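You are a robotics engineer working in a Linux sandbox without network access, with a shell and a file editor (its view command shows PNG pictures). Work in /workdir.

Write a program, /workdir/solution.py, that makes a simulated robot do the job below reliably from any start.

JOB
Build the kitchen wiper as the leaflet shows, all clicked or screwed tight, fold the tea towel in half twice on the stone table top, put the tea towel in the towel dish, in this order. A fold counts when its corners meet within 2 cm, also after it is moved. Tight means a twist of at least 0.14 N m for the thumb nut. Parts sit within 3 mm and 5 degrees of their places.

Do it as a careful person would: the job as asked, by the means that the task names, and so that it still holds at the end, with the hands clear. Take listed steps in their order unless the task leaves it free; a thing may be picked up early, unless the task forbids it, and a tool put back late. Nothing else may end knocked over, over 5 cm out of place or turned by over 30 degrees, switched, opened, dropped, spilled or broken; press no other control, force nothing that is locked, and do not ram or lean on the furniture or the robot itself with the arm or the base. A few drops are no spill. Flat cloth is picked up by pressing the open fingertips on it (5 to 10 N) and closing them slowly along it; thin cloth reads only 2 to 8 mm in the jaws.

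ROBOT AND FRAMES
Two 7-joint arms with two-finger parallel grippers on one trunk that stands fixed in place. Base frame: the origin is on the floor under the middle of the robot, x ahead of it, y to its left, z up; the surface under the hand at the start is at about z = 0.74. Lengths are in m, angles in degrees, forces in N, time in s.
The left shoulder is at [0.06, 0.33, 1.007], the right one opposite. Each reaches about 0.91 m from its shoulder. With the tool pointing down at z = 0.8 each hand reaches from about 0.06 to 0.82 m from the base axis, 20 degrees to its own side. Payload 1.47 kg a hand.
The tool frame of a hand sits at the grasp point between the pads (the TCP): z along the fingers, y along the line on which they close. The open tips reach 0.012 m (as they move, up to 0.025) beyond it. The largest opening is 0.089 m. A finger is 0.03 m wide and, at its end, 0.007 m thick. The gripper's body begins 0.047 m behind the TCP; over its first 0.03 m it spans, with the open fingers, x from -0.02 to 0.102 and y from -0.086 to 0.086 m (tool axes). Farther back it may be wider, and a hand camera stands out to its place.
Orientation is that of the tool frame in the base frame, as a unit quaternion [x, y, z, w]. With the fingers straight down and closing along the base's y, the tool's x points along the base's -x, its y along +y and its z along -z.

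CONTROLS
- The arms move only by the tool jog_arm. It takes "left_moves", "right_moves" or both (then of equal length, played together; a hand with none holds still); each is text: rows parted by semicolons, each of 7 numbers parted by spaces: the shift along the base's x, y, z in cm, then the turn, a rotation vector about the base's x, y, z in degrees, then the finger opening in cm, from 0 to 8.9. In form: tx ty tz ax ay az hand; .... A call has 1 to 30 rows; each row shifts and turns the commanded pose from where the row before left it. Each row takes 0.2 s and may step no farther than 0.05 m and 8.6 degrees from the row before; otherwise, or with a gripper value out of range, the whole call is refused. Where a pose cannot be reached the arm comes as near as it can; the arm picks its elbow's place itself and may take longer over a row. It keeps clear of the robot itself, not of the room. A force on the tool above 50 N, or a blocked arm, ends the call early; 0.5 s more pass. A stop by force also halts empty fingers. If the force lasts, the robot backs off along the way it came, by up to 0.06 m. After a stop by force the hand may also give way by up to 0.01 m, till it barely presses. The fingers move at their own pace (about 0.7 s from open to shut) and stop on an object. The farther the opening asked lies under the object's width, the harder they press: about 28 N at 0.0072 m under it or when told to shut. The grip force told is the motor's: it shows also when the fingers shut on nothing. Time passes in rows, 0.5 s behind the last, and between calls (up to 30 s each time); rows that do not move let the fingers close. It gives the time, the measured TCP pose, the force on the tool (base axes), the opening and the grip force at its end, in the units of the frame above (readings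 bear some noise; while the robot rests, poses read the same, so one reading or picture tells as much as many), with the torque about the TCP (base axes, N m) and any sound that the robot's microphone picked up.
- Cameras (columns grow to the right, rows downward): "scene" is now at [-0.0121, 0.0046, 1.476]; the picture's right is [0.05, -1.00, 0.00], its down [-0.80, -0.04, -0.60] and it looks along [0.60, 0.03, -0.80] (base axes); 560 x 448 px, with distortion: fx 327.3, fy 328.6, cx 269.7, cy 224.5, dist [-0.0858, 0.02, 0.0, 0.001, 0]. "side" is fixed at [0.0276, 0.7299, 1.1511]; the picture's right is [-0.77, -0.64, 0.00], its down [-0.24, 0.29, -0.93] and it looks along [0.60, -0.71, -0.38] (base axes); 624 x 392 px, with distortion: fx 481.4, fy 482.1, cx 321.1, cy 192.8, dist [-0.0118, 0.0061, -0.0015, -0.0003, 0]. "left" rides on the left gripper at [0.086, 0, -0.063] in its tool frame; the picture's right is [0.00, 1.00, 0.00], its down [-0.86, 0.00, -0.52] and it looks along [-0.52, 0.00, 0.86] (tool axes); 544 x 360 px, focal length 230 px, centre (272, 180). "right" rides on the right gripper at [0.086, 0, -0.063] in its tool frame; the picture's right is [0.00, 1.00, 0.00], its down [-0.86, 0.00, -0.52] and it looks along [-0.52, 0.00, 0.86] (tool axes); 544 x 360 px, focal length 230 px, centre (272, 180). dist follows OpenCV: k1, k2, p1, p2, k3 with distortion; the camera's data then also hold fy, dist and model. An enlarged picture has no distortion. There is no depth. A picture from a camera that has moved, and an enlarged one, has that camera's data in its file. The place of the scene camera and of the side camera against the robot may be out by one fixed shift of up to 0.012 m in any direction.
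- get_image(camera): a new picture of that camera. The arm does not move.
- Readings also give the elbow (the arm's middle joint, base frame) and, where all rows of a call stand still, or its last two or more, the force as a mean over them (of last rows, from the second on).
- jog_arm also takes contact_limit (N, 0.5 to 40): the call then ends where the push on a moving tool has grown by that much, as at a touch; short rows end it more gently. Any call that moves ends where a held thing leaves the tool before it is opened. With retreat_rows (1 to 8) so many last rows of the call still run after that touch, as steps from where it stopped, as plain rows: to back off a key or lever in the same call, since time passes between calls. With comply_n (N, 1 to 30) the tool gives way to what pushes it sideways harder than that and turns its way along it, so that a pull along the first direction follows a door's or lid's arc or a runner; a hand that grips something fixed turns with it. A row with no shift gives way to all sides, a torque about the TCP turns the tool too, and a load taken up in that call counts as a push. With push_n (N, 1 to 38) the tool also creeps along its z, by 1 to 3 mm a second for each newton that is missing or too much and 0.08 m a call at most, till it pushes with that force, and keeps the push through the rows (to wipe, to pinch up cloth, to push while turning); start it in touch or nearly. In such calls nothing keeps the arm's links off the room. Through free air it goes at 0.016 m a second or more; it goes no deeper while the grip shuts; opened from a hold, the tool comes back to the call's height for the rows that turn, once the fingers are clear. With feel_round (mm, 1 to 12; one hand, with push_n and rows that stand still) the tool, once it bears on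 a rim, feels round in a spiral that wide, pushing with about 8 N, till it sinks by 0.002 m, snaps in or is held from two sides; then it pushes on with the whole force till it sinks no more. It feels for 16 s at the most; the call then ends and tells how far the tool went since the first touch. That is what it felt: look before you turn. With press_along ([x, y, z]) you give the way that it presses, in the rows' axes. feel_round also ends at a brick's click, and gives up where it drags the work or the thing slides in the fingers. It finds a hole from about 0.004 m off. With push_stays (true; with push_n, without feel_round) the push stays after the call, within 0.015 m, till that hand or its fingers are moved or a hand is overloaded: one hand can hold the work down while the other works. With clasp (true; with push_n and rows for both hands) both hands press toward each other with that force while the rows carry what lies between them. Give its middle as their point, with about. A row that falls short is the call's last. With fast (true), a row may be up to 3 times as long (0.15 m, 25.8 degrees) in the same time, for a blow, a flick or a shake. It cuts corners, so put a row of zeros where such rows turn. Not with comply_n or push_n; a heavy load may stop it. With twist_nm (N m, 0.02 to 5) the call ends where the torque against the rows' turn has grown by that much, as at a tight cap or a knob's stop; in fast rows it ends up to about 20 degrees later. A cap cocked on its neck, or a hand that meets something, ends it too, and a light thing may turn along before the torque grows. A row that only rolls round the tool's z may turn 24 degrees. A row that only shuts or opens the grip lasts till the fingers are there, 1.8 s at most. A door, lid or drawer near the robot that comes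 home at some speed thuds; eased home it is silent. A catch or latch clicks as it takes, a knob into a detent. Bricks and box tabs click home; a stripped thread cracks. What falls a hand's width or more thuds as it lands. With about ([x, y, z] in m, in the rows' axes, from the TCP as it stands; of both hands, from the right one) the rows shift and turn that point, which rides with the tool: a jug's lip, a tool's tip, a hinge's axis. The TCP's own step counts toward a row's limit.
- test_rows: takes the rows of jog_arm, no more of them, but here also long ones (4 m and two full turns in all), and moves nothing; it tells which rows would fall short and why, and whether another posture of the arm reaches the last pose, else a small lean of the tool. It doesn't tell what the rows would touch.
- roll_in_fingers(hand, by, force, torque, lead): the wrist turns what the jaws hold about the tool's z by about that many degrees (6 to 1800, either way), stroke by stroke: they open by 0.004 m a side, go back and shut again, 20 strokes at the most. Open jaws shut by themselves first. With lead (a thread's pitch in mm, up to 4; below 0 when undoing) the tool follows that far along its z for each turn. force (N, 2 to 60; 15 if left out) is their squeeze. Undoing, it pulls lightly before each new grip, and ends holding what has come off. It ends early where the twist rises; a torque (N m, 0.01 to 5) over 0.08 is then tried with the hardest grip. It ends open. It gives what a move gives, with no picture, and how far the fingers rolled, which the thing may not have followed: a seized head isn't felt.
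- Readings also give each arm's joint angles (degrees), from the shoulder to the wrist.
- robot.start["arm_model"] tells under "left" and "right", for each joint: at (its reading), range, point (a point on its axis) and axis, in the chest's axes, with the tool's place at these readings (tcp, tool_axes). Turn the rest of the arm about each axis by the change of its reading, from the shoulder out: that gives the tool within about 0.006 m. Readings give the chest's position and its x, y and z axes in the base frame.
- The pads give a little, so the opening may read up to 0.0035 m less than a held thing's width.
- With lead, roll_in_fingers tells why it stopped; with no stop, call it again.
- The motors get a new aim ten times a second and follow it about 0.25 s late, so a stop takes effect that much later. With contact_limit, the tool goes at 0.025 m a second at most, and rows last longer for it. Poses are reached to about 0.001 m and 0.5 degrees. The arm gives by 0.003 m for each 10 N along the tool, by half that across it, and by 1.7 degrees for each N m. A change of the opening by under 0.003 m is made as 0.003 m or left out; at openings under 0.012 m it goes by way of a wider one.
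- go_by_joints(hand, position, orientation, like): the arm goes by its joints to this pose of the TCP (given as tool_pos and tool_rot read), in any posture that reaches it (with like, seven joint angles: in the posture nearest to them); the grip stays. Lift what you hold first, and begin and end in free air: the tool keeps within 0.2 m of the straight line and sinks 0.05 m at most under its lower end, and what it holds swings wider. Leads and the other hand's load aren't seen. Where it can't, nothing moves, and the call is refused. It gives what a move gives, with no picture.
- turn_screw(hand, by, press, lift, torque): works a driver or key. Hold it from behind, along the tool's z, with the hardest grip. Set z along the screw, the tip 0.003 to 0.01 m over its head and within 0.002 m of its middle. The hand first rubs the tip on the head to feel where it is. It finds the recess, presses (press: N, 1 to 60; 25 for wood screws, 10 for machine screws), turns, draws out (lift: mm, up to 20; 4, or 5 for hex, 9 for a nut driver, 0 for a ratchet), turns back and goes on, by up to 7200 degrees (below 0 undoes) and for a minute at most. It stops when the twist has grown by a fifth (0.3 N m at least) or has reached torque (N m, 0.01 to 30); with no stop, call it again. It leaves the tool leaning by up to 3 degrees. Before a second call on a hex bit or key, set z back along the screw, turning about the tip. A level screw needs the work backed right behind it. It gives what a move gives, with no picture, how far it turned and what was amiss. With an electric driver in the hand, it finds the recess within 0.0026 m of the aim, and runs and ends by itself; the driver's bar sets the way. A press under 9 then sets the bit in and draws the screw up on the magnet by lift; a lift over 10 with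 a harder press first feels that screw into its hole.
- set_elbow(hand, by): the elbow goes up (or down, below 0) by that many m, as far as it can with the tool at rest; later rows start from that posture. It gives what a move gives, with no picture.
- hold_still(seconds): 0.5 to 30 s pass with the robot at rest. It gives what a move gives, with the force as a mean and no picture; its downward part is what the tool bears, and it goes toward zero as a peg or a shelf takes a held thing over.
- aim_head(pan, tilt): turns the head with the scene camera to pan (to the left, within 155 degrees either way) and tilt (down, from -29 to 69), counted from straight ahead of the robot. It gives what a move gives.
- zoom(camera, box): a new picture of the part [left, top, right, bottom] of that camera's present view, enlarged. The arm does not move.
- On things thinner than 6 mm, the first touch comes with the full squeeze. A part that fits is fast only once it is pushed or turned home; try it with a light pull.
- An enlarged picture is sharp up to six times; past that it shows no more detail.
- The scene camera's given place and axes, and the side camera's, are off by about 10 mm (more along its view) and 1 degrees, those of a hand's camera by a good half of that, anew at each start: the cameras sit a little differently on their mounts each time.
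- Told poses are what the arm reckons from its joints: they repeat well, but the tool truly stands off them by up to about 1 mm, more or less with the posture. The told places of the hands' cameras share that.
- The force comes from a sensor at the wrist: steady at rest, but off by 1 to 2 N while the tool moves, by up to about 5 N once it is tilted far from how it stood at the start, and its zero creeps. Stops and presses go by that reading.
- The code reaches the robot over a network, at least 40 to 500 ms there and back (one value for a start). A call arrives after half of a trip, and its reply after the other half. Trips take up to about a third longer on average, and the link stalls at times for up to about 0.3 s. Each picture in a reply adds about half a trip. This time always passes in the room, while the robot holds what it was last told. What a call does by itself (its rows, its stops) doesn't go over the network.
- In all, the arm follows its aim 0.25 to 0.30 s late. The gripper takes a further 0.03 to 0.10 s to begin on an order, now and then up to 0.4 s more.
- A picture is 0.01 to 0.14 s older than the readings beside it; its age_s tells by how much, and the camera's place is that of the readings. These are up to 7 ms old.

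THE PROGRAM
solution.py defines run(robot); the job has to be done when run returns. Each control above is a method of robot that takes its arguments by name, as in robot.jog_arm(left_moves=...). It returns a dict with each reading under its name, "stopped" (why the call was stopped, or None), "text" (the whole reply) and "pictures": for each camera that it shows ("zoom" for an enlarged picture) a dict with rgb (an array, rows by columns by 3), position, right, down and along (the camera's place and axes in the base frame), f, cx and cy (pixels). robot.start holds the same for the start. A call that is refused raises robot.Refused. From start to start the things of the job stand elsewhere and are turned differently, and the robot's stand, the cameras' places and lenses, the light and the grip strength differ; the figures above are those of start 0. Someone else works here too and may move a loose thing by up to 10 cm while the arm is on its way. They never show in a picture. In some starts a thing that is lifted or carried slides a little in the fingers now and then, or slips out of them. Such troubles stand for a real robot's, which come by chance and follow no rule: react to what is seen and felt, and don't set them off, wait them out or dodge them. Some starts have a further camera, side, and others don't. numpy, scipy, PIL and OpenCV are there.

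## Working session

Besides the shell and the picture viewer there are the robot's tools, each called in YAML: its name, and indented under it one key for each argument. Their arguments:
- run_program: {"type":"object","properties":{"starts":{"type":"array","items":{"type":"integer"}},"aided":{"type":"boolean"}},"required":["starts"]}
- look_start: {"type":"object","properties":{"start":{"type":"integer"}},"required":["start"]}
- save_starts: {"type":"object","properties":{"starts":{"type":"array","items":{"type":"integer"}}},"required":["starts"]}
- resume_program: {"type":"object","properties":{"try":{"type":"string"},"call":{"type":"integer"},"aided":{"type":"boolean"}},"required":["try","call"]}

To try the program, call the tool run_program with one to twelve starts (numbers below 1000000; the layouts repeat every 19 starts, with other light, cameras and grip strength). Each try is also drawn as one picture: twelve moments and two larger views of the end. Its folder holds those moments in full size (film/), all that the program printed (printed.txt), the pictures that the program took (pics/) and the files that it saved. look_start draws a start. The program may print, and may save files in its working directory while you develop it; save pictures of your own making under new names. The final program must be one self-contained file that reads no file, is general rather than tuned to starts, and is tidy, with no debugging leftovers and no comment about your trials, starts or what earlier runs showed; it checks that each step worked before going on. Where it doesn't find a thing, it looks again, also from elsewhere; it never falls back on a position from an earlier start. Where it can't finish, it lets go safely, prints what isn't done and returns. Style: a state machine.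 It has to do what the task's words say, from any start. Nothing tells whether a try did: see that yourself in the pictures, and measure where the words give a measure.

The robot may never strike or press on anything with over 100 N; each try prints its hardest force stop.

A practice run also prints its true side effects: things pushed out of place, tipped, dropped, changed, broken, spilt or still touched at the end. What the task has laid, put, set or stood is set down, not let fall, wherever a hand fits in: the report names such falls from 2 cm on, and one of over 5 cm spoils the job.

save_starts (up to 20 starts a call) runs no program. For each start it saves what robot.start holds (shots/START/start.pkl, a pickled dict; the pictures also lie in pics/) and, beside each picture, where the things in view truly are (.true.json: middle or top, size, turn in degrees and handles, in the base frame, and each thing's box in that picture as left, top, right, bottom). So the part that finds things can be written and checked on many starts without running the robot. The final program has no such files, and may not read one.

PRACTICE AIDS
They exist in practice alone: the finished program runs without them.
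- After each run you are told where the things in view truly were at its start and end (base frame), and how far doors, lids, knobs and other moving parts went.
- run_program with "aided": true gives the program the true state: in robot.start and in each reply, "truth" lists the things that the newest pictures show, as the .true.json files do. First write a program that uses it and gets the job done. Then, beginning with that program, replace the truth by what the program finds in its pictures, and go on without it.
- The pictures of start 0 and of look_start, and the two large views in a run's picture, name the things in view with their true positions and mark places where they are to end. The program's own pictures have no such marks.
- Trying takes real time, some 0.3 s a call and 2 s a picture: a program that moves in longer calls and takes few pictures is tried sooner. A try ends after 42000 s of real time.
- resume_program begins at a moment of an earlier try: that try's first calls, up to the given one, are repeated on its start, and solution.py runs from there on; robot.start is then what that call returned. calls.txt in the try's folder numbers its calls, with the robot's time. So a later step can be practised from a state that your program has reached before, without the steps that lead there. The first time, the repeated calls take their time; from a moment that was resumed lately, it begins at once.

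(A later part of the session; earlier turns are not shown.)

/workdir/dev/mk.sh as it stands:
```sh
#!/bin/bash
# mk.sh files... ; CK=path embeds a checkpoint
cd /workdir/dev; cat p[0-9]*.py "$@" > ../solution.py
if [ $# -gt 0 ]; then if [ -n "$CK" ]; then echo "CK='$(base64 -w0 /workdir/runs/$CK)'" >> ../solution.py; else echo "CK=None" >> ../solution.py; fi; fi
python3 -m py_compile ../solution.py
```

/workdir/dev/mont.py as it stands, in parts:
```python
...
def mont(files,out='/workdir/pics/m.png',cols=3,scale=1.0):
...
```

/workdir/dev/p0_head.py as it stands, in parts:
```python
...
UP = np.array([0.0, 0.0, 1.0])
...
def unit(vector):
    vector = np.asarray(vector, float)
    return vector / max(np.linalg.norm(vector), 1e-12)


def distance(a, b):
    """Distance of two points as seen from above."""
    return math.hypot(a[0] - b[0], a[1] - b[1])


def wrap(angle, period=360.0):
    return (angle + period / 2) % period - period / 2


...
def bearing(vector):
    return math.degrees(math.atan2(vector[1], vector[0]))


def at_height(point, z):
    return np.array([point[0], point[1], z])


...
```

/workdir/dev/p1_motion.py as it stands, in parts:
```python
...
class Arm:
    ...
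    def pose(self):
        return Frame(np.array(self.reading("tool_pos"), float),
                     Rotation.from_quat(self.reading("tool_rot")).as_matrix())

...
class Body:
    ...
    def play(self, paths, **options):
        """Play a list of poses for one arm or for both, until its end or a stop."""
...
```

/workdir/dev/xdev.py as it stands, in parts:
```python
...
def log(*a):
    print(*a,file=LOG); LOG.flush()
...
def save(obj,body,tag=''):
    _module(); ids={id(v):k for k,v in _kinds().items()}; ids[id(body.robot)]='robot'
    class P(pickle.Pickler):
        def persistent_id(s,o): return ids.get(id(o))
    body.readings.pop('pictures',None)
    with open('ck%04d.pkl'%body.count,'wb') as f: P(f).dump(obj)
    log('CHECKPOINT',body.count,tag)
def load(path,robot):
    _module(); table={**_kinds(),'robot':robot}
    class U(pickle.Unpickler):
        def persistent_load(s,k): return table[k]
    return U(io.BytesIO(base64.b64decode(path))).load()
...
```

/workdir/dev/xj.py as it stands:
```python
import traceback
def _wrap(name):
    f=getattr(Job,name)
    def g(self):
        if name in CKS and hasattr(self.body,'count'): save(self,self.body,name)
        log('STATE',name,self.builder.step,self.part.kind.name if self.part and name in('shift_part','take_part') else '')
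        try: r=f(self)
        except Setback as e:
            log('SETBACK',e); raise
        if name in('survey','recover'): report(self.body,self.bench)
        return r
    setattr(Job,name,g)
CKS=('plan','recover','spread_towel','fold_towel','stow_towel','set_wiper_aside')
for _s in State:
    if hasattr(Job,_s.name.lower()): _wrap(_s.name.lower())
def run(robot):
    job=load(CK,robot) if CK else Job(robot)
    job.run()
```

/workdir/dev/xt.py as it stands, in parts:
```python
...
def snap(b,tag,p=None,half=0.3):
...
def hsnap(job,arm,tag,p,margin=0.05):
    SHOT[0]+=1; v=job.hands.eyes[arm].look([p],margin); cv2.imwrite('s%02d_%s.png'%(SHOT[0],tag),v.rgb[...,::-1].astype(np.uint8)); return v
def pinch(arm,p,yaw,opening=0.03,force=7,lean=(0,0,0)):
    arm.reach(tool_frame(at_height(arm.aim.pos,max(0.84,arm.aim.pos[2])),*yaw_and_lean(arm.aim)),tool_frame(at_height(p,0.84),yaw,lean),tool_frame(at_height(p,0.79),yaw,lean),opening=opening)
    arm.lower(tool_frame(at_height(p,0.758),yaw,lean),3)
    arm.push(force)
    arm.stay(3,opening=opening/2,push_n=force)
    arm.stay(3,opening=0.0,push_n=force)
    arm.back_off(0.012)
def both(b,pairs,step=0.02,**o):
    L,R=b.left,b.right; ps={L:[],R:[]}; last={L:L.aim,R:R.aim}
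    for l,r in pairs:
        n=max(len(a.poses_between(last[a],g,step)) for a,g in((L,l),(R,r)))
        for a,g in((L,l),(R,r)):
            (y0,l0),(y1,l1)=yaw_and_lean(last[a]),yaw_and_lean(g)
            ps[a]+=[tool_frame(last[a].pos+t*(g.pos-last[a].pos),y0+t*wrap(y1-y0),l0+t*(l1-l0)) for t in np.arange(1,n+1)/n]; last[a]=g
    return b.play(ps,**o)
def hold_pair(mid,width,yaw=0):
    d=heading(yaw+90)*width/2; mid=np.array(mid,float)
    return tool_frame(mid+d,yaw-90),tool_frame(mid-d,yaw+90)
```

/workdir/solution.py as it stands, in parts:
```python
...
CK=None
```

```bash
cd /workdir/dev && cat p5_hands.py p9_job.py
```

```text
# ---------------------------------------------------------------- picking up and putting down

TRAVEL_Z = 0.83
HOVER = 0.045
SQUEEZE, JAW_PLAY = 0.008, 0.013
PARKING = {"left": tool_frame([0.36, 0.42, 1.05], 100), "right": tool_frame([0.36, -0.45, 1.05], 100)}
NEAREST, SPARE_REACH = 0.21, 0.008


def hand_blocks(opening):
    """Boxes that hold the whole hand with its camera, in the tool frame."""
    half, tip = opening / 2 / MM, tip_length(opening) / MM
    blocks = [block((-20, 102), (-45, 45), (-77, -47)), block((-42, 110), (-55, 55), (-250, -77))]
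    for side, (thickness, top, bottom) in itertools.product(
            (-1, 1), ((7.5, tip - 22, tip), (15, tip - 45, tip - 22), (32, -77, tip - 45))):
        blocks.append(block((-15, 15), (side * half, side * (half + thickness)), (top, bottom)))
    return blocks


def hand_gaps(tool, opening, points):
    """How far the points that are near the hand lie from it."""
    near = points[np.hypot(*(points - tool.pos)[:, :2].T) < 0.25]
    return np.append(gaps_to_boxes(tool.local(near), hand_blocks(opening)), 0.1)


def can_take(arm, tool, spare=SPARE_REACH):
    return arm.spare_reach(tool) > spare and distance(tool.pos, arm.shoulder) > NEAREST


def grips(arm, kind):
    return -min(4, kind.grip_width / 2) < arm.width / MM - kind.grip_width < 2


@dataclass
class Grasp:
    """A way to grip a part: the hand, its pose, and the part's frame as seen from the tool."""

    part: Part
    arm: Arm
    tool: Frame
    held: Frame
    opening: float
    cost: float
    fits: bool = False

    def tool_for(self, frame):
        return frame @ self.held.inverse()

    @property
    def frame(self):
        """Where the held part is now."""
        return self.arm.pose @ self.held


def grasp_pose(part, yaw, lean, along):
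    """The tool's pose with its lowest edge just over the table and the part between the pads."""
    kind = part.kind
    point = part.middle + along * MM * heading(yaw)
    tool = tool_frame(np.zeros(3), yaw, lean_towards(yaw + 180, lean))
    corner = tool.world([-0.015, 0, tip_length(kind.grip_width * MM)])
    place = at_height(point, part.frame.pos[2] + kind.grip_floor * MM) + 0.015 * (1 - lean / 45) * heading(yaw)
    return tool.shifted(place - corner)


class Hands:
    """Moves the hands over the table, and parts with them."""

    def __init__(self, body, bench):
        self.body, self.bench = body, bench
        self.eyes = {arm: Eye(arm) for arm in body.arms}
        self.load = None

    def waypoints(self, arm, goal, height):
        start = Frame(at_height(arm.aim.pos, max(height, arm.aim.pos[2])), arm.aim.axes)
        end = Frame(at_height(goal.pos, max(height, goal.pos[2])), goal.axes)
        leaflet = self.bench.leaflet
        poses = [arm.aim, start, *(map(leaflet.kept_away, (start, end)) if leaflet else ()), end, goal]
        return [pose for before, pose in zip(poses, poses[1:-1])
                if np.linalg.norm(pose.pos - before.pos) > 2 * MM] + [goal]

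    def park(self, arm):
        if np.linalg.norm(arm.aim.pos - PARKING[arm.side].pos) > 0.02:
            arm.reach(*self.waypoints(arm, PARKING[arm.side], 0.9))

    def go(self, arm, goal, opening=None):
        """Travel with an empty hand, above everything on the table."""
        self.park(self.body.other(arm))
        first, *others = self.waypoints(arm, goal, TRAVEL_Z)
        if others and arm.aim.pos[2] < TRAVEL_Z - 0.025:
            arm.reach(first)
            arm.reach(*others, opening=opening)
        else:
            arm.reach(first, *others, opening=opening)

    def grasps(self, part, arm, awkward=False):
        """The grasps that the arm can reach without touching anything else, best first.

        An awkward grasp may lean, take the part off its middle or brush the towel.
        """
        kind, obstacles, found = part.kind, self.bench.obstacles(part, towel=not awkward), []
        obstacles = obstacles[np.hypot(*(obstacles - part.middle)[:, :2].T) < (0.25 if awkward else 0.15)]
        yaws = range(0, 360, 10) if kind.is_round else [part.frame.yaw + kind.grip_yaw + turn for turn in (0, 180)]
        ways = [(lean, along) for lean in range(0, 61, 5) for along in kind.grip_offsets
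                if lean == 0 or along == 0 or kind.grip_offsets is ALONG_BAR] if awkward else [(0, 0)]
        for yaw, (lean, along) in itertools.product(yaws, ways):
            tool = grasp_pose(part, yaw, lean, along)
            if not (can_take(arm, tool) and can_take(arm, tool.raised(HOVER), 0.0)):
                continue
            for play in (JAW_PLAY, JAW_PLAY / 2):
                opening = kind.grip_width * MM + play
                gap = hand_gaps(tool, opening, obstacles).min()
                if gap > 2 * MM:
                    frame = Frame.level(part.frame.pos, yaw) if kind.is_round else part.frame
                    brushed = np.sum(hand_gaps(tool, opening, self.bench.towel) < 2 * MM)
                    cost = (max(0, 8 - gap / MM) + (JAW_PLAY - play) / MM + lean / 3 + abs(along) / 10
                            + brushed / 3 + abs(arm.roll(tool) - 180) / 90)
                    found.append(Grasp(part, arm, tool, tool.inverse() @ frame, opening, cost))
        return sorted(found, key=lambda grasp: grasp.cost)

    def look_at(self, arm, part, shape, blinds=()):
        """Measure a part anew from where the hand is, searching round it if it has been moved."""
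        blinds = [*blinds, *self.bench.blinds]
        for _ in range(2):
            view = self.eyes[arm].look(part.frame.world(shape.points), 0.012)
            frame = follow_shape(shape, part.frame, view, ON_TABLE, blinds)
            part.frame = frame or self.search(arm, part, blinds)
            if frame:
                break

    def search(self, arm, part, blinds):
        """The frame of the part of that kind nearest to where it was, other than those known elsewhere."""
        span = 0.14 if part.kind.is_round else 0.3
        found = [new for view in self.eyes[arm].look_round()
                 for new in find_parts(view, [part.kind], part.middle - span, part.middle + span, blinds)
                 if new.merit > (0.6 if part is self.bench.work else 0.8)
                 and not any(other.covers(new.middle) for other in self.bench.things if other is not part)]
        if not found:
            raise Lost(f"the {part.kind.name} is no longer where it was")
        new = min(found, key=lambda new: distance(new.middle, part.middle))
        if part.kind.reversible and abs(wrap(new.frame.yaw - part.frame.yaw)) > 90:
            return new.frame @ Frame.level([0, 0, 0], 180)
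        return new.frame

    def pick(self, part, choose):
        """Look at the part from just above, grip it and check the grip; `choose` gives the grasp."""
        grasp = choose(part)
        for _ in range(4):
            self.go(grasp.arm, grasp.tool.raised(HOVER), grasp.opening)
            self.look_at(grasp.arm, part, part.kind.shape)
            before, grasp = grasp, choose(part)
            if grasp.arm is before.arm and np.linalg.norm(grasp.tool.pos - before.tool.pos) < 0.008 \
                    and np.linalg.norm(rotation_vector(grasp.tool.axes @ before.tool.axes.T)) < 25:
                break
        else:
            raise Lost(f"the {part.kind.name} does not stay where it is")
        arm = grasp.arm
        arm.reach(grasp.tool.raised(HOVER - 0.008), opening=grasp.opening)
        if arm.lower(grasp.tool, 5) > 2 * MM:
            raise Lost(f"the fingers met something on their way to the {part.kind.name}")
        arm.stay(opening=max(0.0, part.kind.grip_width * MM - SQUEEZE))
        if not grips(arm, part.kind):
            raise Lost(f"the fingers missed the {part.kind.name}")
        part.frame = grasp.tool @ grasp.held
        x, _, z = arm.pose.local(part.frame.pos)
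        grasp.held = Frame(np.array([x, grasp.held.pos[1], z]), grasp.held.axes)
        self.load = grasp
        self.move_load(arm.poses_between(arm.aim, arm.aim.raised(0.008), 0.005))
        if not part.kind.is_round:
            self.measure_hold()

    def move_load(self, poses):
        grasp = self.load
        stopped = self.body.play({grasp.arm: poses})["stopped"]
        if not grips(grasp.arm, grasp.part.kind):
            grasp.part.frame = Frame.level(at_height(grasp.frame.pos, TABLE_Z), grasp.frame.yaw)
            raise Lost(f"the {grasp.part.kind.name} slipped out of the fingers")
        if stopped or not grasp.arm.has_arrived():
            raise Setback(f"the {grasp.part.kind.name} did not get where it was carried")

    def measure_hold(self):
        """Measure how the held part sits between the fingers; it may have slid.

        A round part looks the same whether it has slid down or sideways, so it is gripped anew then.
        """
        grasp = self.load
        kind = grasp.part.kind
        view = self.eyes[grasp.arm].look(grasp.frame.world(kind.close_shape.points), 0.008)
        freedom = (2, 2, 0, 0, 0, 0) if kind.is_round else (2, 2, 0.7, 1, 1, 1)
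        frame = follow_shape(kind.close_shape, grasp.frame, view, freedom, least_merit=0.45)
        if frame is None or (kind.is_round and distance(frame.pos, grasp.frame.pos) > 2 * MM):
            raise Setback(f"the {kind.name} does not sit well in the fingers")
        grasp.held = grasp.arm.pose.inverse() @ frame

    def carry(self, frame):
        """Carry the held part to this frame, only just above whatever lies under its way."""
        grasp = self.load
        arm, kind, goal = grasp.arm, grasp.part.kind, grasp.tool_for(frame)
        obstacles = self.bench.obstacles(grasp.part, sheet=False)
        tree = spatial.cKDTree(obstacles[:, :2])
        fingertips = block((-15, 15), (-kind.grip_width / 2 - 8, kind.grip_width / 2 + 8), (24,))
        load = np.vstack([grasp.held.world(kind.tops[::7]), fingertips])
        floor = arm.aim.pos[2] - ((arm.aim @ grasp.held).pos[2] - TABLE_Z)
        poses = [arm.aim] + arm.path(self.waypoints(arm, goal, 0.0), 0.02)
        tops = [obstacles[list(set().union(*tree.query_ball_point(pose.world(load)[:, :2], 0.014))), 2]
                .max(initial=TABLE_Z) for pose in poses]
        heights = np.array(tops) + floor - TABLE_Z + 0.008
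        heights[0] = max(heights[0], arm.aim.pos[2])
        heights = ndimage.maximum_filter1d(heights, 3)
        poses = [Frame(at_height(pose.pos, z), pose.axes) for pose, z in zip(poses, heights)]
        poses = [arm.aim, poses[0], *poses, poses[-1], goal]
        self.move_load([row for a, b in zip(poses, poses[1:]) for row in arm.poses_between(a, b, 0.03)])

    def let_go(self):
        grasp, self.load = self.load, None
        grasp.arm.stay(opening=max(grasp.part.kind.grip_width * MM + JAW_PLAY / 2, 0.013))

    def put_down(self, frame):
        """Set the held part down on the table."""
        grasp = self.load
        self.carry(frame.raised(0.01))
        grasp.arm.lower(grasp.tool_for(frame).raised(-0.5 * MM), 4)
        grasp.part.frame = frame
        self.let_go()
        grasp.arm.reach(grasp.arm.aim.raised(HOVER))

    def get_clear(self, arm):
        """Set down whatever is caught in the fingers, and rise from the table."""
        if arm.holds_something:
            arm.lower(Frame(at_height(arm.aim.pos, TABLE_Z + tip_length(arm.width)), arm.aim.axes), 4)
            arm.stay(opening=max(arm.width + JAW_PLAY / 2, 0.013))
        if arm.pose.pos[2] < TRAVEL_Z:
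            arm.back_off(TRAVEL_Z - arm.pose.pos[2])


# ---------------------------------------------------------------- the state machine

State = enum.Enum("State", "SURVEY PLAN SHIFT_PART LAY_PART_DOWN MOVE_WORK TAKE_PART FIT_PART PRESS_PART SCREW_PART CHECK_PART "
                           "RECOVER FIND_ON_WORK SET_WIPER_ASIDE DONE GIVE_UP")
MAX_SETBACKS = 6


class Job:
    """Each state is the method of its name; it returns the next state or raises a Setback."""

    def __init__(self, robot):
        self.body, self.bench = Body(robot), Bench()
        self.hands = Hands(self.body, self.bench)
        self.surveyor, self.builder = Surveyor(self.hands), Builder(self.hands)
        self.state = State.SURVEY
        self.surveyed = False
        self.part = None
        self.setbacks = 0

    def run(self):
        while self.state not in (State.DONE, State.GIVE_UP):
            try:
                self.state = getattr(self, self.state.name.lower())()
            except Setback as setback:
                print(f"Setback in {self.state.name}: {setback}.")
                self.setbacks += 1
                self.state = State.RECOVER if self.setbacks <= MAX_SETBACKS else State.GIVE_UP
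        print(self.state.name)

    def survey(self):
        self.surveyor.first_look()
        self.surveyed = True
        return State.PLAN

    def plan(self):
        """Choose what to do next for the current step of the leaflet."""
        builder, bench = self.builder, self.bench
        if builder.step == len(SEATS):
            return State.SET_WIPER_ASIDE
        if builder.site is None:
            builder.choose_site()
        on_site = builder.work_is_on_site()
        wanted = builder.next_part()
        blocking = [part for part in builder.in_the_way(builder.site)
                    if not (part is wanted and (on_site or part.kind is HANDLE))]
        if blocking:
            self.part = blocking[0]
            return State.SHIFT_PART
        if not on_site:
            return State.MOVE_WORK
        self.part = wanted
        return State.TAKE_PART

    def shift_part(self):
        self.hands.pick(self.part, self.builder.fetching_grasp)
        return State.LAY_PART_DOWN

    def lay_part_down(self):
        self.hands.put_down(self.builder.free_spot(self.hands.load))
        return State.PLAN

    def move_work(self):
        self.builder.move_work()
        return State.PLAN

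    def take_part(self):
        self.hands.pick(self.part, self.builder.best_grasp)
        return State.FIT_PART if self.hands.load.fits else State.LAY_PART_DOWN

    def fit_part(self):
        builder, arm = self.builder, self.builder.arm
        for _ in range(3):
            if builder.insert(builder.bring()):
                break
            arm.back_off(0.02)
        else:
            raise Setback(f"the {self.part.kind.name} does not go on")
        self.bench.parts.remove(self.part)
        if self.part.kind is NUT:
            return State.SCREW_PART
        self.hands.let_go()
        arm.back_off(0.03)
        return State.PRESS_PART if self.part.kind in SNAP_KINDS and not builder.snapped else State.CHECK_PART

    def press_part(self):
        if not self.builder.press_home():
            raise Setback(f"the {self.builder.seat.kind.name} did not snap in")
        return State.CHECK_PART

    def screw_part(self):
        builder = self.builder
        builder.screw_down()
        builder.arm.back_off(0.025)
        excess = builder.feel_top()
        builder.arm.back_off(0.03)
        if abs(excess) > 2 * MM:
            raise Setback("the thumb nut is stuck above its place")
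        return State.CHECK_PART

    def check_part(self):
        builder, bench = self.builder, self.bench
        height = builder.height_on_seat()
        if height is None or abs(height) > 3 * MM:
            raise Lost(f"the {builder.seat.kind.name} is not in its place")
        builder.step += 1
        bench.work.kind = WORK_KINDS[builder.step]
        moved = builder.site is None or distance(bench.work.frame.pos, builder.site.pos) > 0.02
        builder.site = None if moved or builder.step == HANDLE_STEP else bench.work.frame
        self.setbacks = 0
        return State.PLAN

    def set_wiper_aside(self):
        self.builder.set_aside()
        return State.DONE

    def recover(self):
        """Empty the hands safely and look at everything again."""
        self.empty_hands()
        if not self.surveyed:
            return State.SURVEY
        self.surveyor.look_again(self.builder.step)
        self.builder.site = None
        return State.FIND_ON_WORK if self.builder.part_is_unaccounted_for() else State.PLAN

    def empty_hands(self):
        hands = self.hands
        try:
            if hands.load and grips(hands.load.arm, hands.load.part.kind):
                hands.put_down(hands.load.part.frame)
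        finally:
            hands.load = None
            for arm in self.body.arms:
                hands.get_clear(arm)

    def find_on_work(self):
        """A part that is no longer on the table may already sit on the work."""
        builder, kind = self.builder, self.builder.seat.kind
        builder.go_to_seat()
        if builder.height_on_seat() is None:
            raise Lost(f"a {kind.name} is missing")
        self.body.sounds.clear()
        return State.SCREW_PART if kind is NUT else State.PRESS_PART if kind in SNAP_KINDS else State.CHECK_PART


def run(robot):
    Job(robot).run()
```

```bash
cd /workdir/dev && CK=025_start6/ck0458.pkl ./mk.sh xdev.py xj.py xt.py xe.py && ls ../runs | tail -20
```

```text
022_start13
022_start16
022_start2
022_start3
022_start7
022_start8
023_start16
024_start16
025_start0
025_start1
025_start10
025_start11
025_start12
025_start14
025_start15
025_start17
025_start4
025_start5
025_start6
025_start9
```

resume_program:
  try: "025_start6"
  call: 458
  aided: true

```text
start 6: the program ran to its end; ended at 801 s after 52 calls; force stops 0; side effects: none; picture: runs/026_start6/film.png
truly, at the start (base frame, m): wiper head middle [0.381, 0.098, 0.757], turned 94.0 degrees; rubber strip middle [0.311, 0.15, 0.746], turned -90.0 degrees; clamp bar middle [0.536, 0.048, 0.744], turned 89.0 degrees; wiper handle middle [0.462, 0.379, 0.754], turned -92.0 degrees; black button middle [0.578, 0.269, 0.745], turned -177.0 degrees; black button middle [0.315, 0.471, 0.745], turned 37.0 degrees; black button middle [0.312, 0.308, 0.745], turned 93.0 degrees; black button middle [0.659, 0.348, 0.745], turned -73.0 degrees; thumb nut middle [0.661, 0.491, 0.746], turned 47.0 degrees; thumb nut middle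 [0.298, 0.386, 0.746], turned -62.0 degrees; grip pad middle [0.251, 0.221, 0.745], turned -22.0 degrees; grip pad middle [0.521, 0.232, 0.745], turned 87.0 degrees; hanging eyelet middle [0.622, 0.299, 0.749], turned 33.0 degrees; tea towel middle [0.495, -0.135, 0.755], its own corners [[0.447, -0.034, 0.741], [0.415, -0.105, 0.741], [0.559, -0.286, 0.741], [0.616, -0.106, 0.741]], 41% lying open; stone table top top [0.59, 0.0, 0.74], turned -90.0 degrees; towel dish top [0.483, -0.445, 0.744], turned -84.0 degrees
truly, at the end (base frame, m): wiper head middle [0.377, 0.402, 0.757], turned 179.0 degrees; rubber strip middle [0.377, 0.398, 0.753], turned -1.0 degrees; clamp bar middle [0.377, 0.402, 0.755], turned 179.0 degrees; wiper handle middle [0.378, 0.495, 0.755], turned 0.0 degrees; black button middle [0.445, 0.4, 0.765], turned -128.0 degrees; black button middle [0.485, 0.399, 0.765], turned 45.0 degrees; black button middle [0.309, 0.403, 0.765], turned 159.0 degrees; black button middle [0.269, 0.404, 0.765], turned -45.0 degrees; thumb nut middle [0.401, 0.401, 0.77], turned 77.0 degrees; thumb nut middle [0.353, 0.402, 0.77], turned -17.0 degrees; grip pad middle [0.379, 0.539, 0.769], turned 68.0 degrees; grip pad middle [0.378, 0.503, 0.769], turned 156.0 degrees; hanging eyelet middle [0.379, 0.587, 0.756], turned 102.0 degrees; tea towel middle [0.44, -0.075, 0.752], its own corners [[0.373, -0.01, 0.741], [0.515, -0.113, 0.741], [0.263, -0.128, 0.755], [0.483, -0.153, 0.741]], 34% lying open; stone table top top [0.59, 0.0, 0.74], turned -90.0 degrees; towel dish top [0.483, -0.445, 0.744], turned -84.0 degrees
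```

```bash
cd /workdir/runs/026_start6 && ls && cut -c1-260 log.txt | tail -60; cat printed.txt | tail; cd /workdir/dev; cat mont.py; python3 mont.py 3 1 ../runs/026_start6/s*.png
```

```text
calls.txt
ck0470.pkl
ck0510.pkl
film
film.png
log.txt
look460.png
look465.png
pics
printed.txt
s01_start.png
s02_pinchR.png
s03_pinchL.png
s04_hang.png
s05_touch.png
s06_lay.png
s07_laid.png
s08_free.png
solution.py
CHECKPOINT 470 aside
471 get_image scene None
472 zoom scene [211, 131, 393, 277]
TOWEL start [[0.447, -0.034, 0.741], [0.415, -0.105, 0.741], [0.559, -0.286, 0.741], [0.616, -0.106, 0.741]] {'centre': [0.495, -0.135, 0.755], 'corners': [[0.625, -0.167, 0.741], [0.458, -0.031, 0.747], [0.399, -0.081, 0.747], [0.549, -0.298, 0.741]], 'top_z'
473 t742.0 jog_ r 13  [ 0.5459 -0.2614  0.7903] y72.3 l0.3 F [0.  0.1 0.3] Tz 0.0 g 0.03 0.2 
474 t744.0 jog_ r 7 {'contact_limit': 3} [ 0.5459 -0.261   0.7674] y72.4 l0.3 F [0.3 0.  1.3] Tz 0.01 g 0.03 0.1 stopped in row 7 (right hand): TOUCH
475 t745.3 jog_ r 3 {'push_n': 7} [ 0.5461 -0.261   0.7671] y72.3 l0.2 F [-0.2 -0.3  6. ] Tz 0.01 g 0.03 0.3 
476 t747.1 jog_ r 3 {'push_n': 7} [ 0.5465 -0.2605  0.7672] y72.3 l0.2 F [-1.   0.7  7.6] Tz -0.01 g 0.0119 0.9 
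477 t753.2 jog_ r 3 {'push_n': 7} [ 0.5465 -0.2608  0.7669] y72.3 l0.3 F [-1.2 -0.2  7.7] Tz -0.01 g 0.0024 5.8 
478 t754.1 jog_ r 1  [ 0.5447 -0.2608  0.7749] y72.4 l0.2 F [0.  0.  0.1] Tz 0.0 g 0.0024 6.0 
479 t755.1 jog_ r 1  [ 0.5463 -0.2612  0.7794] y72.4 l0.7 F [-0.1  0.   0.2] Tz 0.0 g 0.0024 5.5 
480 zoom right [122, 104, 424, 304]
481 t761.2 jog_ l 25  [ 0.5895 -0.1199  0.7889] y-107.2 l0.1 F [0.3 0.1 0. ] Tz -0.01 g 0.03 0.0 
482 t763.2 jog_ l 7 {'contact_limit': 3} [ 0.5909 -0.1199  0.7704] y-107.2 l0.2 F [ 0.4 -0.1  0.1] Tz 0.0 g 0.03 0.0 stopped in row 6 (left hand): TOUCH
483 t764.5 jog_ l 3 {'push_n': 7} [ 0.5905 -0.1203  0.7677] y-107.2 l0.4 F [0.1 0.5 5.7] Tz -0.01 g 0.03 1.0 
484 t766.1 jog_ l 3 {'push_n': 7} [ 0.5917 -0.1208  0.7678] y-107.2 l0.7 F [0.9 0.3 6.9] Tz -0.01 g 0.0149 0.0 
485 t767.8 jog_ l 3 {'push_n': 7} [ 0.5901 -0.1207  0.767 ] y-107.4 l0.8 F [-1.2  0.2  6.5] Tz -0.02 g 0.0 22.7 
486 t768.7 jog_ l 1  [ 0.5894 -0.1188  0.7728] y-107.5 l0.3 F [ 0.3  0.2 -0.1] Tz -0.01 g 0.0 23.2 
487 t769.6 jog_ l 1  [ 0.5908 -0.121   0.7796] y-107.5 l0.8 F [ 0.3  0.2 -0.4] Tz -0.01 g 0.0 22.4 
488 zoom left [118, 116, 396, 300]
489 t772.6 jog_ l 30  [ 0.5851 -0.1256  0.8828] y-143.5 l0.3 F [ 0.4 -0.1  0.1] Tz -0.01 g 0.0 22.4 stops so far: 1 | stopped in row 11 (left hand): the arm was blocked (hand on the other arm); the commanded pose is now the measured one
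489 t772.6 jog_ r 30  [ 0.5477 -0.2119  0.8826] y35.9 l0.5 F [0.1 0.2 0.6] Tz 0.0 g 0.0024 5.6 stops so far: 1 | stopped in row 11 (left hand): the arm was blocked (hand on the other arm); the commanded pose is now the measured one
490 get_image scene None
491 zoom scene [169, 74, 376, 240]
TOWEL hang [[0.449, -0.033, 0.741], [0.415, -0.104, 0.741], [0.52, -0.255, 0.861], [0.651, -0.168, 0.741]] {'centre': [0.506, -0.136, 0.766], 'corners': [[0.651, -0.168, 0.741], [0.434, -0.033, 0.741], [0.403, -0.131, 0.757], [0.52, -0.255, 0.861]], 'top_z': 0
492 t777.8 jog_ l 16  [0.5496 0.0781 1.1186] y-90.2 l0.1 F [ 0.5 -0.2 -0.4] Tz 0.0 g 0.0 22.6 stops so far: 1
492 t777.8 jog_ r 16  [ 0.5488 -0.0801  1.1186] y89.8 l0.2 F [ 0.1  0.  -0.1] Tz 0.0 g 0.0024 5.5 stops so far: 1
493 t779.8 jog_ l 3  [0.5496 0.0781 1.1185] y-90.2 l0.1 F [ 0.6 -0.2 -0.4] Tz 0.0 g 0.0 22.5 stops so far: 1
493 t779.8 jog_ r 3  [ 0.5489 -0.0801  1.1186] y89.7 l0.2 F [ 0.   0.1 -0.1] Tz 0.0 g 0.0024 5.9 stops so far: 1
494 t780.7 jog_ l 1  [0.5495 0.0833 1.1182] y-90.2 l0.1 F [ 0.4 -0.5 -0.6] Tz 0.0 g 0.0 22.2 stops so far: 1
494 t780.7 jog_ r 1  [ 0.5489 -0.0853  1.1179] y89.7 l0.2 F [-0.1  0.  -0.1] Tz 0.0 g 0.0024 5.2 stops so far: 1
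495 t781.9 jog_ l 3  [0.5495 0.083  1.1183] y-90.2 l0.1 F [ 0.3 -0.2 -0.3] Tz 0.0 g 0.0 22.7 stops so far: 1
495 t781.9 jog_ r 3  [ 0.5489 -0.085   1.118 ] y89.7 l0.2 F [-0.2 -0.1 -0.1] Tz 0.0 g 0.0024 5.5 stops so far: 1
496 t782.8 jog_ l 1  [0.5494 0.0884 1.1191] y-90.2 l0.1 F [ 0.3  0.1 -0.3] Tz 0.0 g 0.0 23.0 stops so far: 1
496 t782.8 jog_ r 1  [ 0.5492 -0.0902  1.1176] y89.7 l0.2 F [ 0.   0.1 -0.1] Tz -0.01 g 0.0024 5.5 stops so far: 1
497 t784.1 jog_ l 3  [0.5494 0.0883 1.119 ] y-90.2 l0.1 F [ 0.1  0.2 -0.2] Tz 0.0 g 0.0 22.3 stops so far: 1
497 t784.1 jog_ r 3  [ 0.549  -0.0898  1.1176] y89.8 l0.2 F [-0.1  0.1 -0.1] Tz -0.01 g 0.0024 5.5 stops so far: 1
498 t786.5 jog_ l 8  [0.5791 0.0809 1.029 ] y-90.2 l0.1 F [ 0.5 -0.1 -0.2] Tz 0.0 g 0.0 22.5 stops so far: 1
498 t786.5 jog_ r 8  [ 0.5795 -0.0829  1.0279] y89.7 l0.2 F [ 0.   0.  -0.2] Tz -0.01 g 0.0024 5.2 stops so far: 1
499 get_image scene None
500 zoom scene [174, 91, 371, 248]
TOWEL touch [[0.455, -0.049, 0.744], [0.616, -0.096, 0.741], [0.596, -0.13, 1.008], [0.569, -0.12, 0.8]] {'centre': [0.581, -0.07, 0.83], 'corners': [[0.65, -0.112, 0.756], [0.562, 0.014, 0.775], [0.455, -0.049, 0.744], [0.579, -0.129, 1.005]], 'top_z': 1.016,
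501 t790.1 jog_ l 12  [0.4193 0.0807 0.8692] y-90.2 l0.1 F [ 0.2  0.  -0.2] Tz -0.01 g 0.0 22.6 stops so far: 1
501 t790.1 jog_ r 12  [ 0.4192 -0.0828  0.8688] y89.7 l0.2 F [0.1 0.1 0.1] Tz -0.01 g 0.0024 5.6 stops so far: 1
502 get_image scene None
503 zoom scene [181, 131, 363, 276]
TOWEL lay [[0.45, -0.045, 0.741], [0.615, -0.096, 0.741], [0.436, -0.13, 0.848], [0.557, -0.105, 0.741]] {'centre': [0.536, -0.072, 0.767], 'corners': [[0.639, -0.121, 0.751], [0.606, 0.001, 0.746], [0.418, -0.079, 0.825], [0.418, -0.129, 0.847]], 'top_z': 0.8
504 t793.3 jog_ l 10  [0.2886 0.0805 0.7715] y-90.2 l0.1 F [ 0.4  0.1 -0.2] Tz -0.01 g 0.0 23.3 stops so far: 1
504 t793.3 jog_ r 10  [ 0.2889 -0.083   0.7715] y89.6 l0.3 F [0.1 0.  0.4] Tz 0.0 g 0.0024 5.8 stops so far: 1
505 get_image scene None
506 zoom scene [178, 142, 365, 291]
TOWEL laid [[0.372, -0.01, 0.741], [0.515, -0.113, 0.741], [0.305, -0.13, 0.752], [0.48, -0.149, 0.741]] {'centre': [0.437, -0.074, 0.752], 'corners': [[0.53, -0.143, 0.752], [0.505, 0.013, 0.754], [0.289, -0.08, 0.745], [0.287, -0.13, 0.754]], 'top_z': 0.782,
507 t795.2 jog_ l 2  [0.289  0.0804 0.7716] y-90.2 l0.1 F [ 0.6  0.1 -0.4] Tz -0.01 g 0.03 0.0 stops so far: 1
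507 t795.2 jog_ r 2  [ 0.2893 -0.0828  0.7713] y89.8 l0.3 F [-0.2  0.   0.1] Tz 0.0 g 0.0297 0.0 stops so far: 1
508 t800.1 jog_ l 21  [0.3292 0.3499 1.0004] y-90.1 l0.1 F [ 0.2 -0.2 -0.6] Tz -0.01 g 0.03 0.1 stops so far: 1
508 t800.1 jog_ r 21  [ 0.3292 -0.3514  1.0002] y90.0 l0.1 F [-0.2  0.2  0.1] Tz 0.0 g 0.0297 0.0 stops so far: 1
509 get_image scene None
510 zoom scene [178, 142, 365, 291]
TOWEL free [[0.373, -0.01, 0.741], [0.515, -0.113, 0.741], [0.263, -0.128, 0.755], [0.483, -0.153, 0.741]] {'centre': [0.44, -0.075, 0.752], 'corners': [[0.538, -0.136, 0.761], [0.506, 0.014, 0.753], [0.276, -0.096, 0.743], [0.263, -0.128, 0.755]], 'top_z': 0.
CHECKPOINT 510 flat
import sys,glob
from PIL import Image, ImageDraw
def mont(files,out='/workdir/pics/m.png',cols=3,scale=1.0):
    ims=[Image.open(f).convert('RGB') for f in files]
    if scale!=1: ims=[i.resize((int(i.width*scale),int(i.height*scale)),Image.LANCZOS) for i in ims]
    w=max(i.width for i in ims); h=max(i.height for i in ims)
    W=Image.new('RGB',(w*min(cols,len(ims)),h*((len(ims)+cols-1)//cols)))
    d=ImageDraw.Draw(W)
    for j,im in enumerate(ims):
        W.paste(im,(w*(j%cols),h*(j//cols))); d.text((w*(j%cols)+3,h*(j//cols)+3),files[j].split('/')[-1],fill=(255,255,0))
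    W.save(out)
if __name__=='__main__':
    mont(sys.argv[3:],cols=int(sys.argv[1]),scale=float(sys.argv[2]))
```

View /workdir/runs/026_start6/film.png

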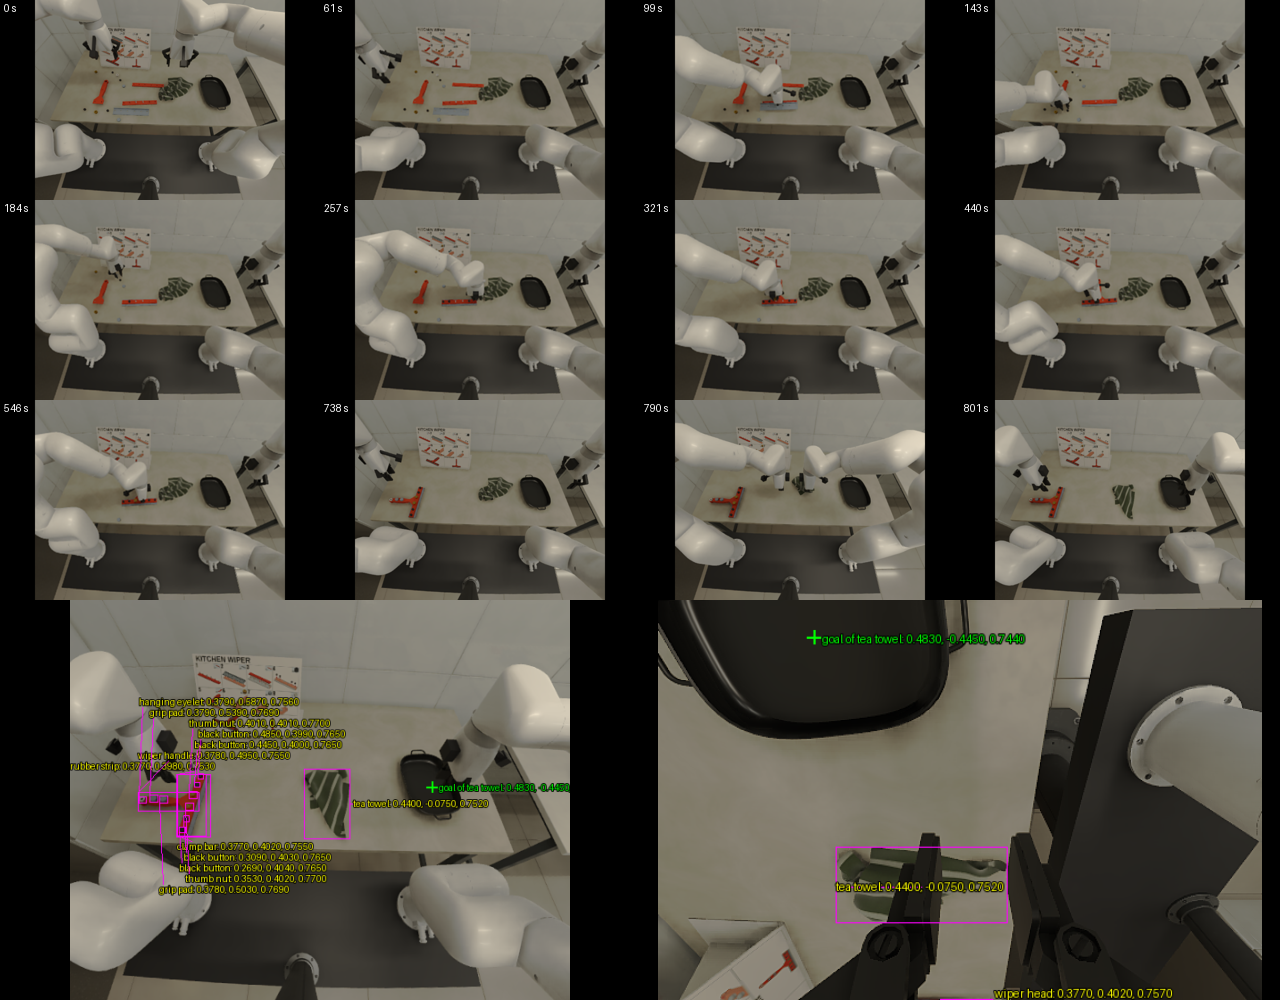

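View /workdir/pics/m.png

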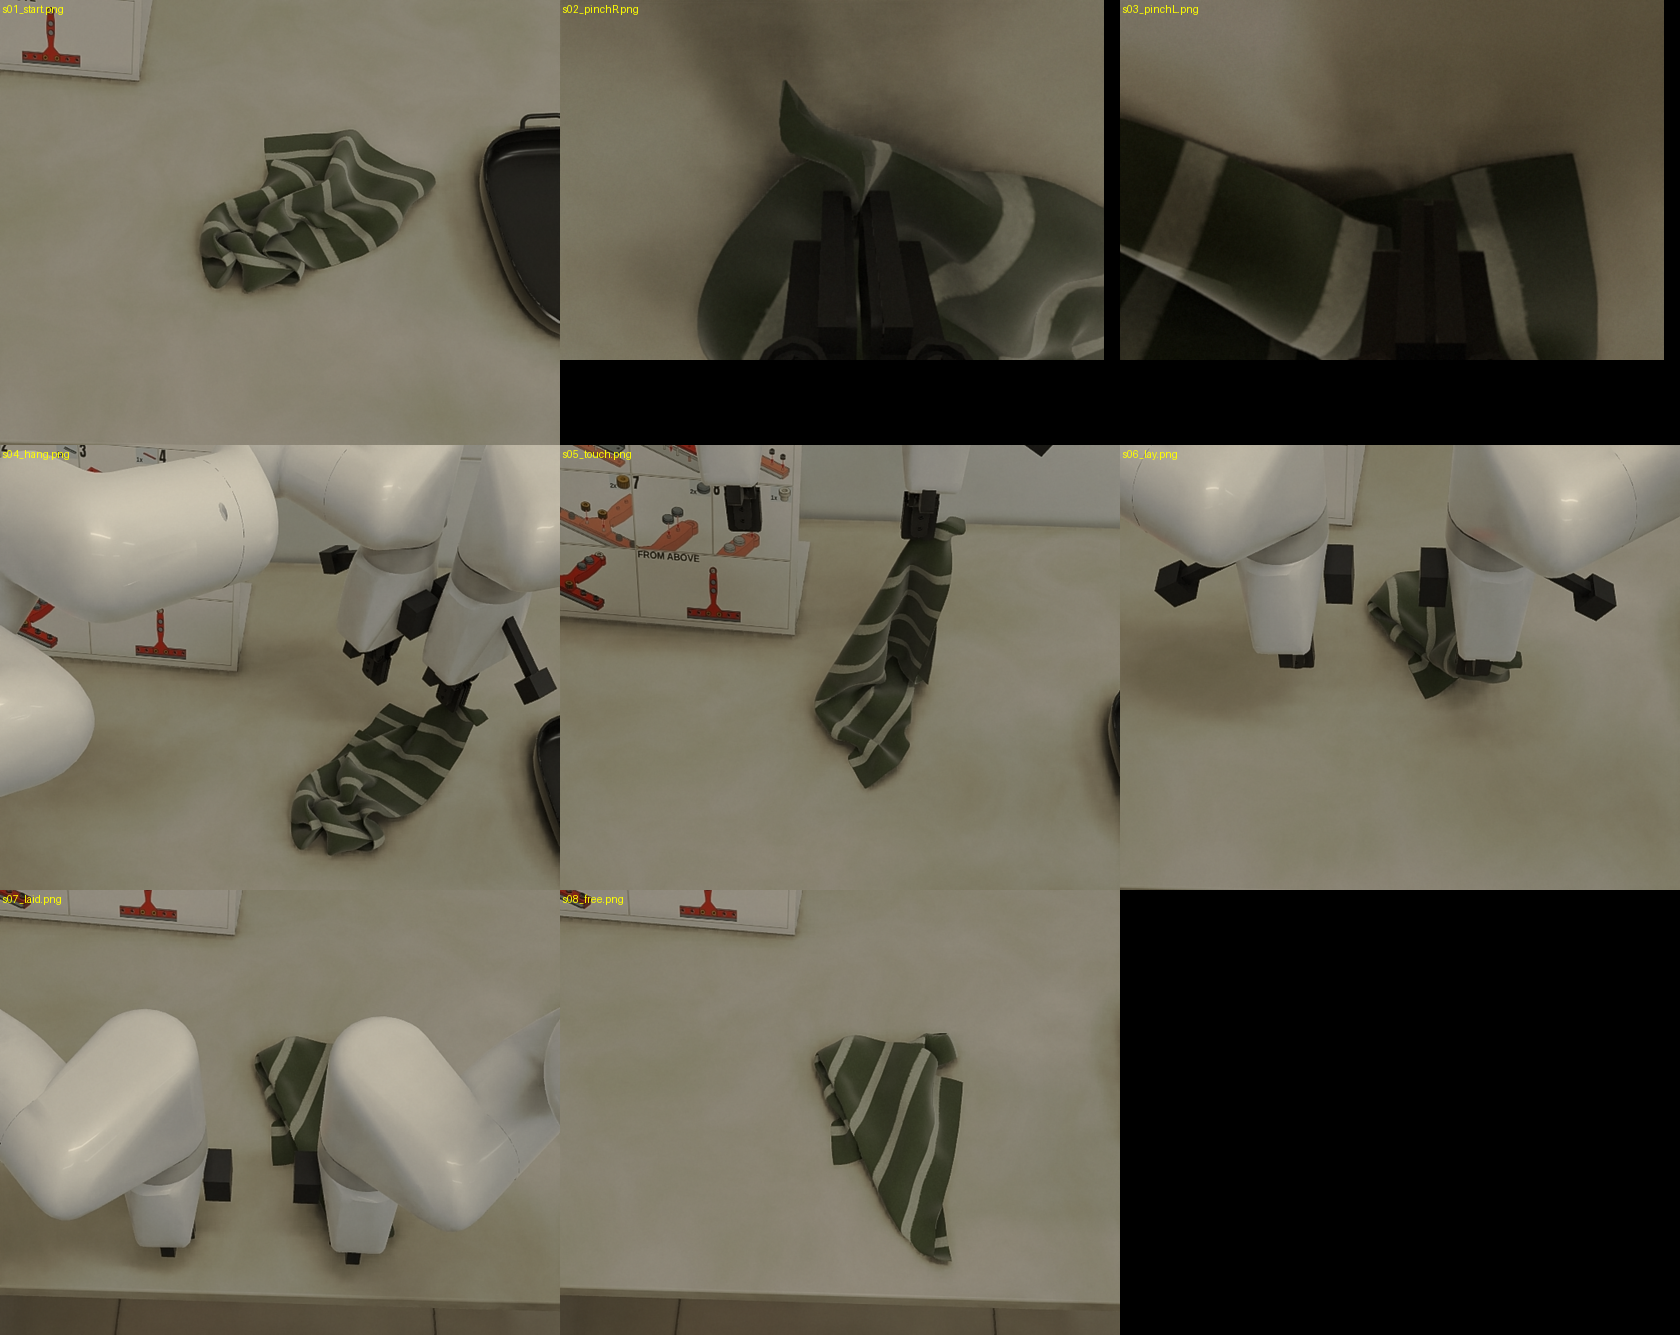

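```bash
cd /workdir/dev && cat > xe.py <<'EOF'
def run(robot):
    job=load(CK,robot); b=job.body; L,R=b.arms
    c=snap(b,'start',(0.5,-0.1,0.74))
    along=unit(c[3]-c[2]); inward=np.array([-along[1],along[0],0]); yaw=wrap(bearing(inward)+180)
    pl=c[3]-0.018*along+0.018*inward; pr=c[2]+0.018*along+0.018*inward
    pinch(L,pl,yaw-90,opening=0.016); hsnap(job,L,'pinchL',L.pose.pos-0.03*UP)
    c=snap(b,'afterL',(0.5,-0.1,0.74)); pr=c[2]+0.018*along+0.018*inward
    pinch(R,pr,yaw+90,opening=0.016); hsnap(job,R,'pinchR',R.pose.pos-0.03*UP)
    w=distance(pl,pr); m=(pl+pr)/2; log('w',w)
    both(b,[hold_pair(at_height(m,0.85),w,yaw),hold_pair([0.55,-0.1,1.0],w,yaw/2),hold_pair([0.55,0,1.12],w)])
    snap(b,'hang',(0.55,0,0.9))
    for k in (0.01,0.02,0.03):
        both(b,[hold_pair([0.55,0,1.12],w+k)]); b.play({L:[L.aim]*3,R:[R.aim]*3})
    snap(b,'hang2',(0.55,0,0.9))
    w+=0.02
    both(b,[hold_pair([0.62,0,1.09],w),hold_pair([0.58,0,1.03],w)]); snap(b,'touch',(0.55,0,0.85))
    both(b,[hold_pair([0.42,0,0.87],w)]); snap(b,'lay',(0.5,0,0.74))
    both(b,[hold_pair([0.33,0,0.785],w),hold_pair([0.29,0,0.772],w)])
    L.opening=R.opening=0.03; b.play({L:[L.aim]*2,R:[R.aim]*2})
    both(b,[hold_pair([0.29,0,0.86],w),hold_pair([0.33,0,1.0],0.7)]); snap(b,'free',(0.45,0,0.74)); save(job,b,'flat')
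EOF
cat > res.sh <<'EOF'
#!/bin/bash
# res.sh run : short log + montage
cd /workdir/runs/$1; cut -c1-${2:-200} log.txt | grep -v -e get_image -e ' zoom '; tail -5 printed.txt; cd /workdir/dev; python3 mont.py ${3:-3} ${4:-0.9} ../runs/$1/s[0-9]*.png
EOF
chmod +x res.sh; CK=026_start6/ck0470.pkl ./mk.sh xdev.py xj.py xt.py xe.py
```

```text
(no output)
```

resume_program:
  try: "026_start6"
  call: 470
  aided: true

```text
start 6: the program ran to its end; ended at 798 s after 42 calls; force stops 0; side effects: none; picture: runs/027_start6/film.png
truly, at the start (base frame, m): wiper head middle [0.381, 0.098, 0.757], turned 94.0 degrees; rubber strip middle [0.311, 0.15, 0.746], turned -90.0 degrees; clamp bar middle [0.536, 0.048, 0.744], turned 89.0 degrees; wiper handle middle [0.462, 0.379, 0.754], turned -92.0 degrees; black button middle [0.578, 0.269, 0.745], turned -177.0 degrees; black button middle [0.315, 0.471, 0.745], turned 37.0 degrees; black button middle [0.312, 0.308, 0.745], turned 93.0 degrees; black button middle [0.659, 0.348, 0.745], turned -73.0 degrees; thumb nut middle [0.661, 0.491, 0.746], turned 47.0 degrees; thumb nut middle [0.298, 0.386, 0.746], turned -62.0 degrees; grip pad middle [0.251, 0.221, 0.745], turned -22.0 degrees; grip pad middle [0.521, 0.232, 0.745], turned 87.0 degrees; hanging eyelet middle [0.622, 0.299, 0.749], turned 33.0 degrees; tea towel middle [0.495, -0.135, 0.755], its own corners [[0.447, -0.034, 0.741], [0.415, -0.105, 0.741], [0.559, -0.286, 0.741], [0.616, -0.106, 0.741]], 41% lying open; stone table top top [0.59, 0.0, 0.74], turned -90.0 degrees; towel dish top [0.483, -0.445, 0.744], turned -84.0 degrees
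truly, at the end (base frame, m): wiper head middle [0.377, 0.402, 0.757], turned 179.0 degrees; rubber strip middle [0.377, 0.398, 0.753], turned -1.0 degrees; clamp bar middle [0.377, 0.402, 0.755], turned 179.0 degrees; wiper handle middle [0.378, 0.495, 0.755], turned 0.0 degrees; black button middle [0.445, 0.4, 0.765], turned -128.0 degrees; black button middle [0.485, 0.399, 0.765], turned 45.0 degrees; black button middle [0.309, 0.403, 0.765], turned 159.0 degrees; black button middle [0.269, 0.404, 0.765], turned -45.0 degrees; thumb nut middle [0.401, 0.401, 0.77], turned 77.0 degrees; thumb nut middle [0.353, 0.402, 0.77], turned -17.0 degrees; grip pad middle [0.379, 0.539, 0.769], turned 68.0 degrees; grip pad middle [0.378, 0.503, 0.769], turned 156.0 degrees; hanging eyelet middle [0.379, 0.587, 0.756], turned 102.0 degrees; tea towel middle [0.497, -0.136, 0.754], its own corners [[0.448, -0.033, 0.741], [0.415, -0.104, 0.741], [0.558, -0.298, 0.741], [0.619, -0.102, 0.741]], 42% lying open; stone table top top [0.59, 0.0, 0.74], turned -90.0 degrees; towel dish top [0.483, -0.445, 0.744], turned -84.0 degrees
```

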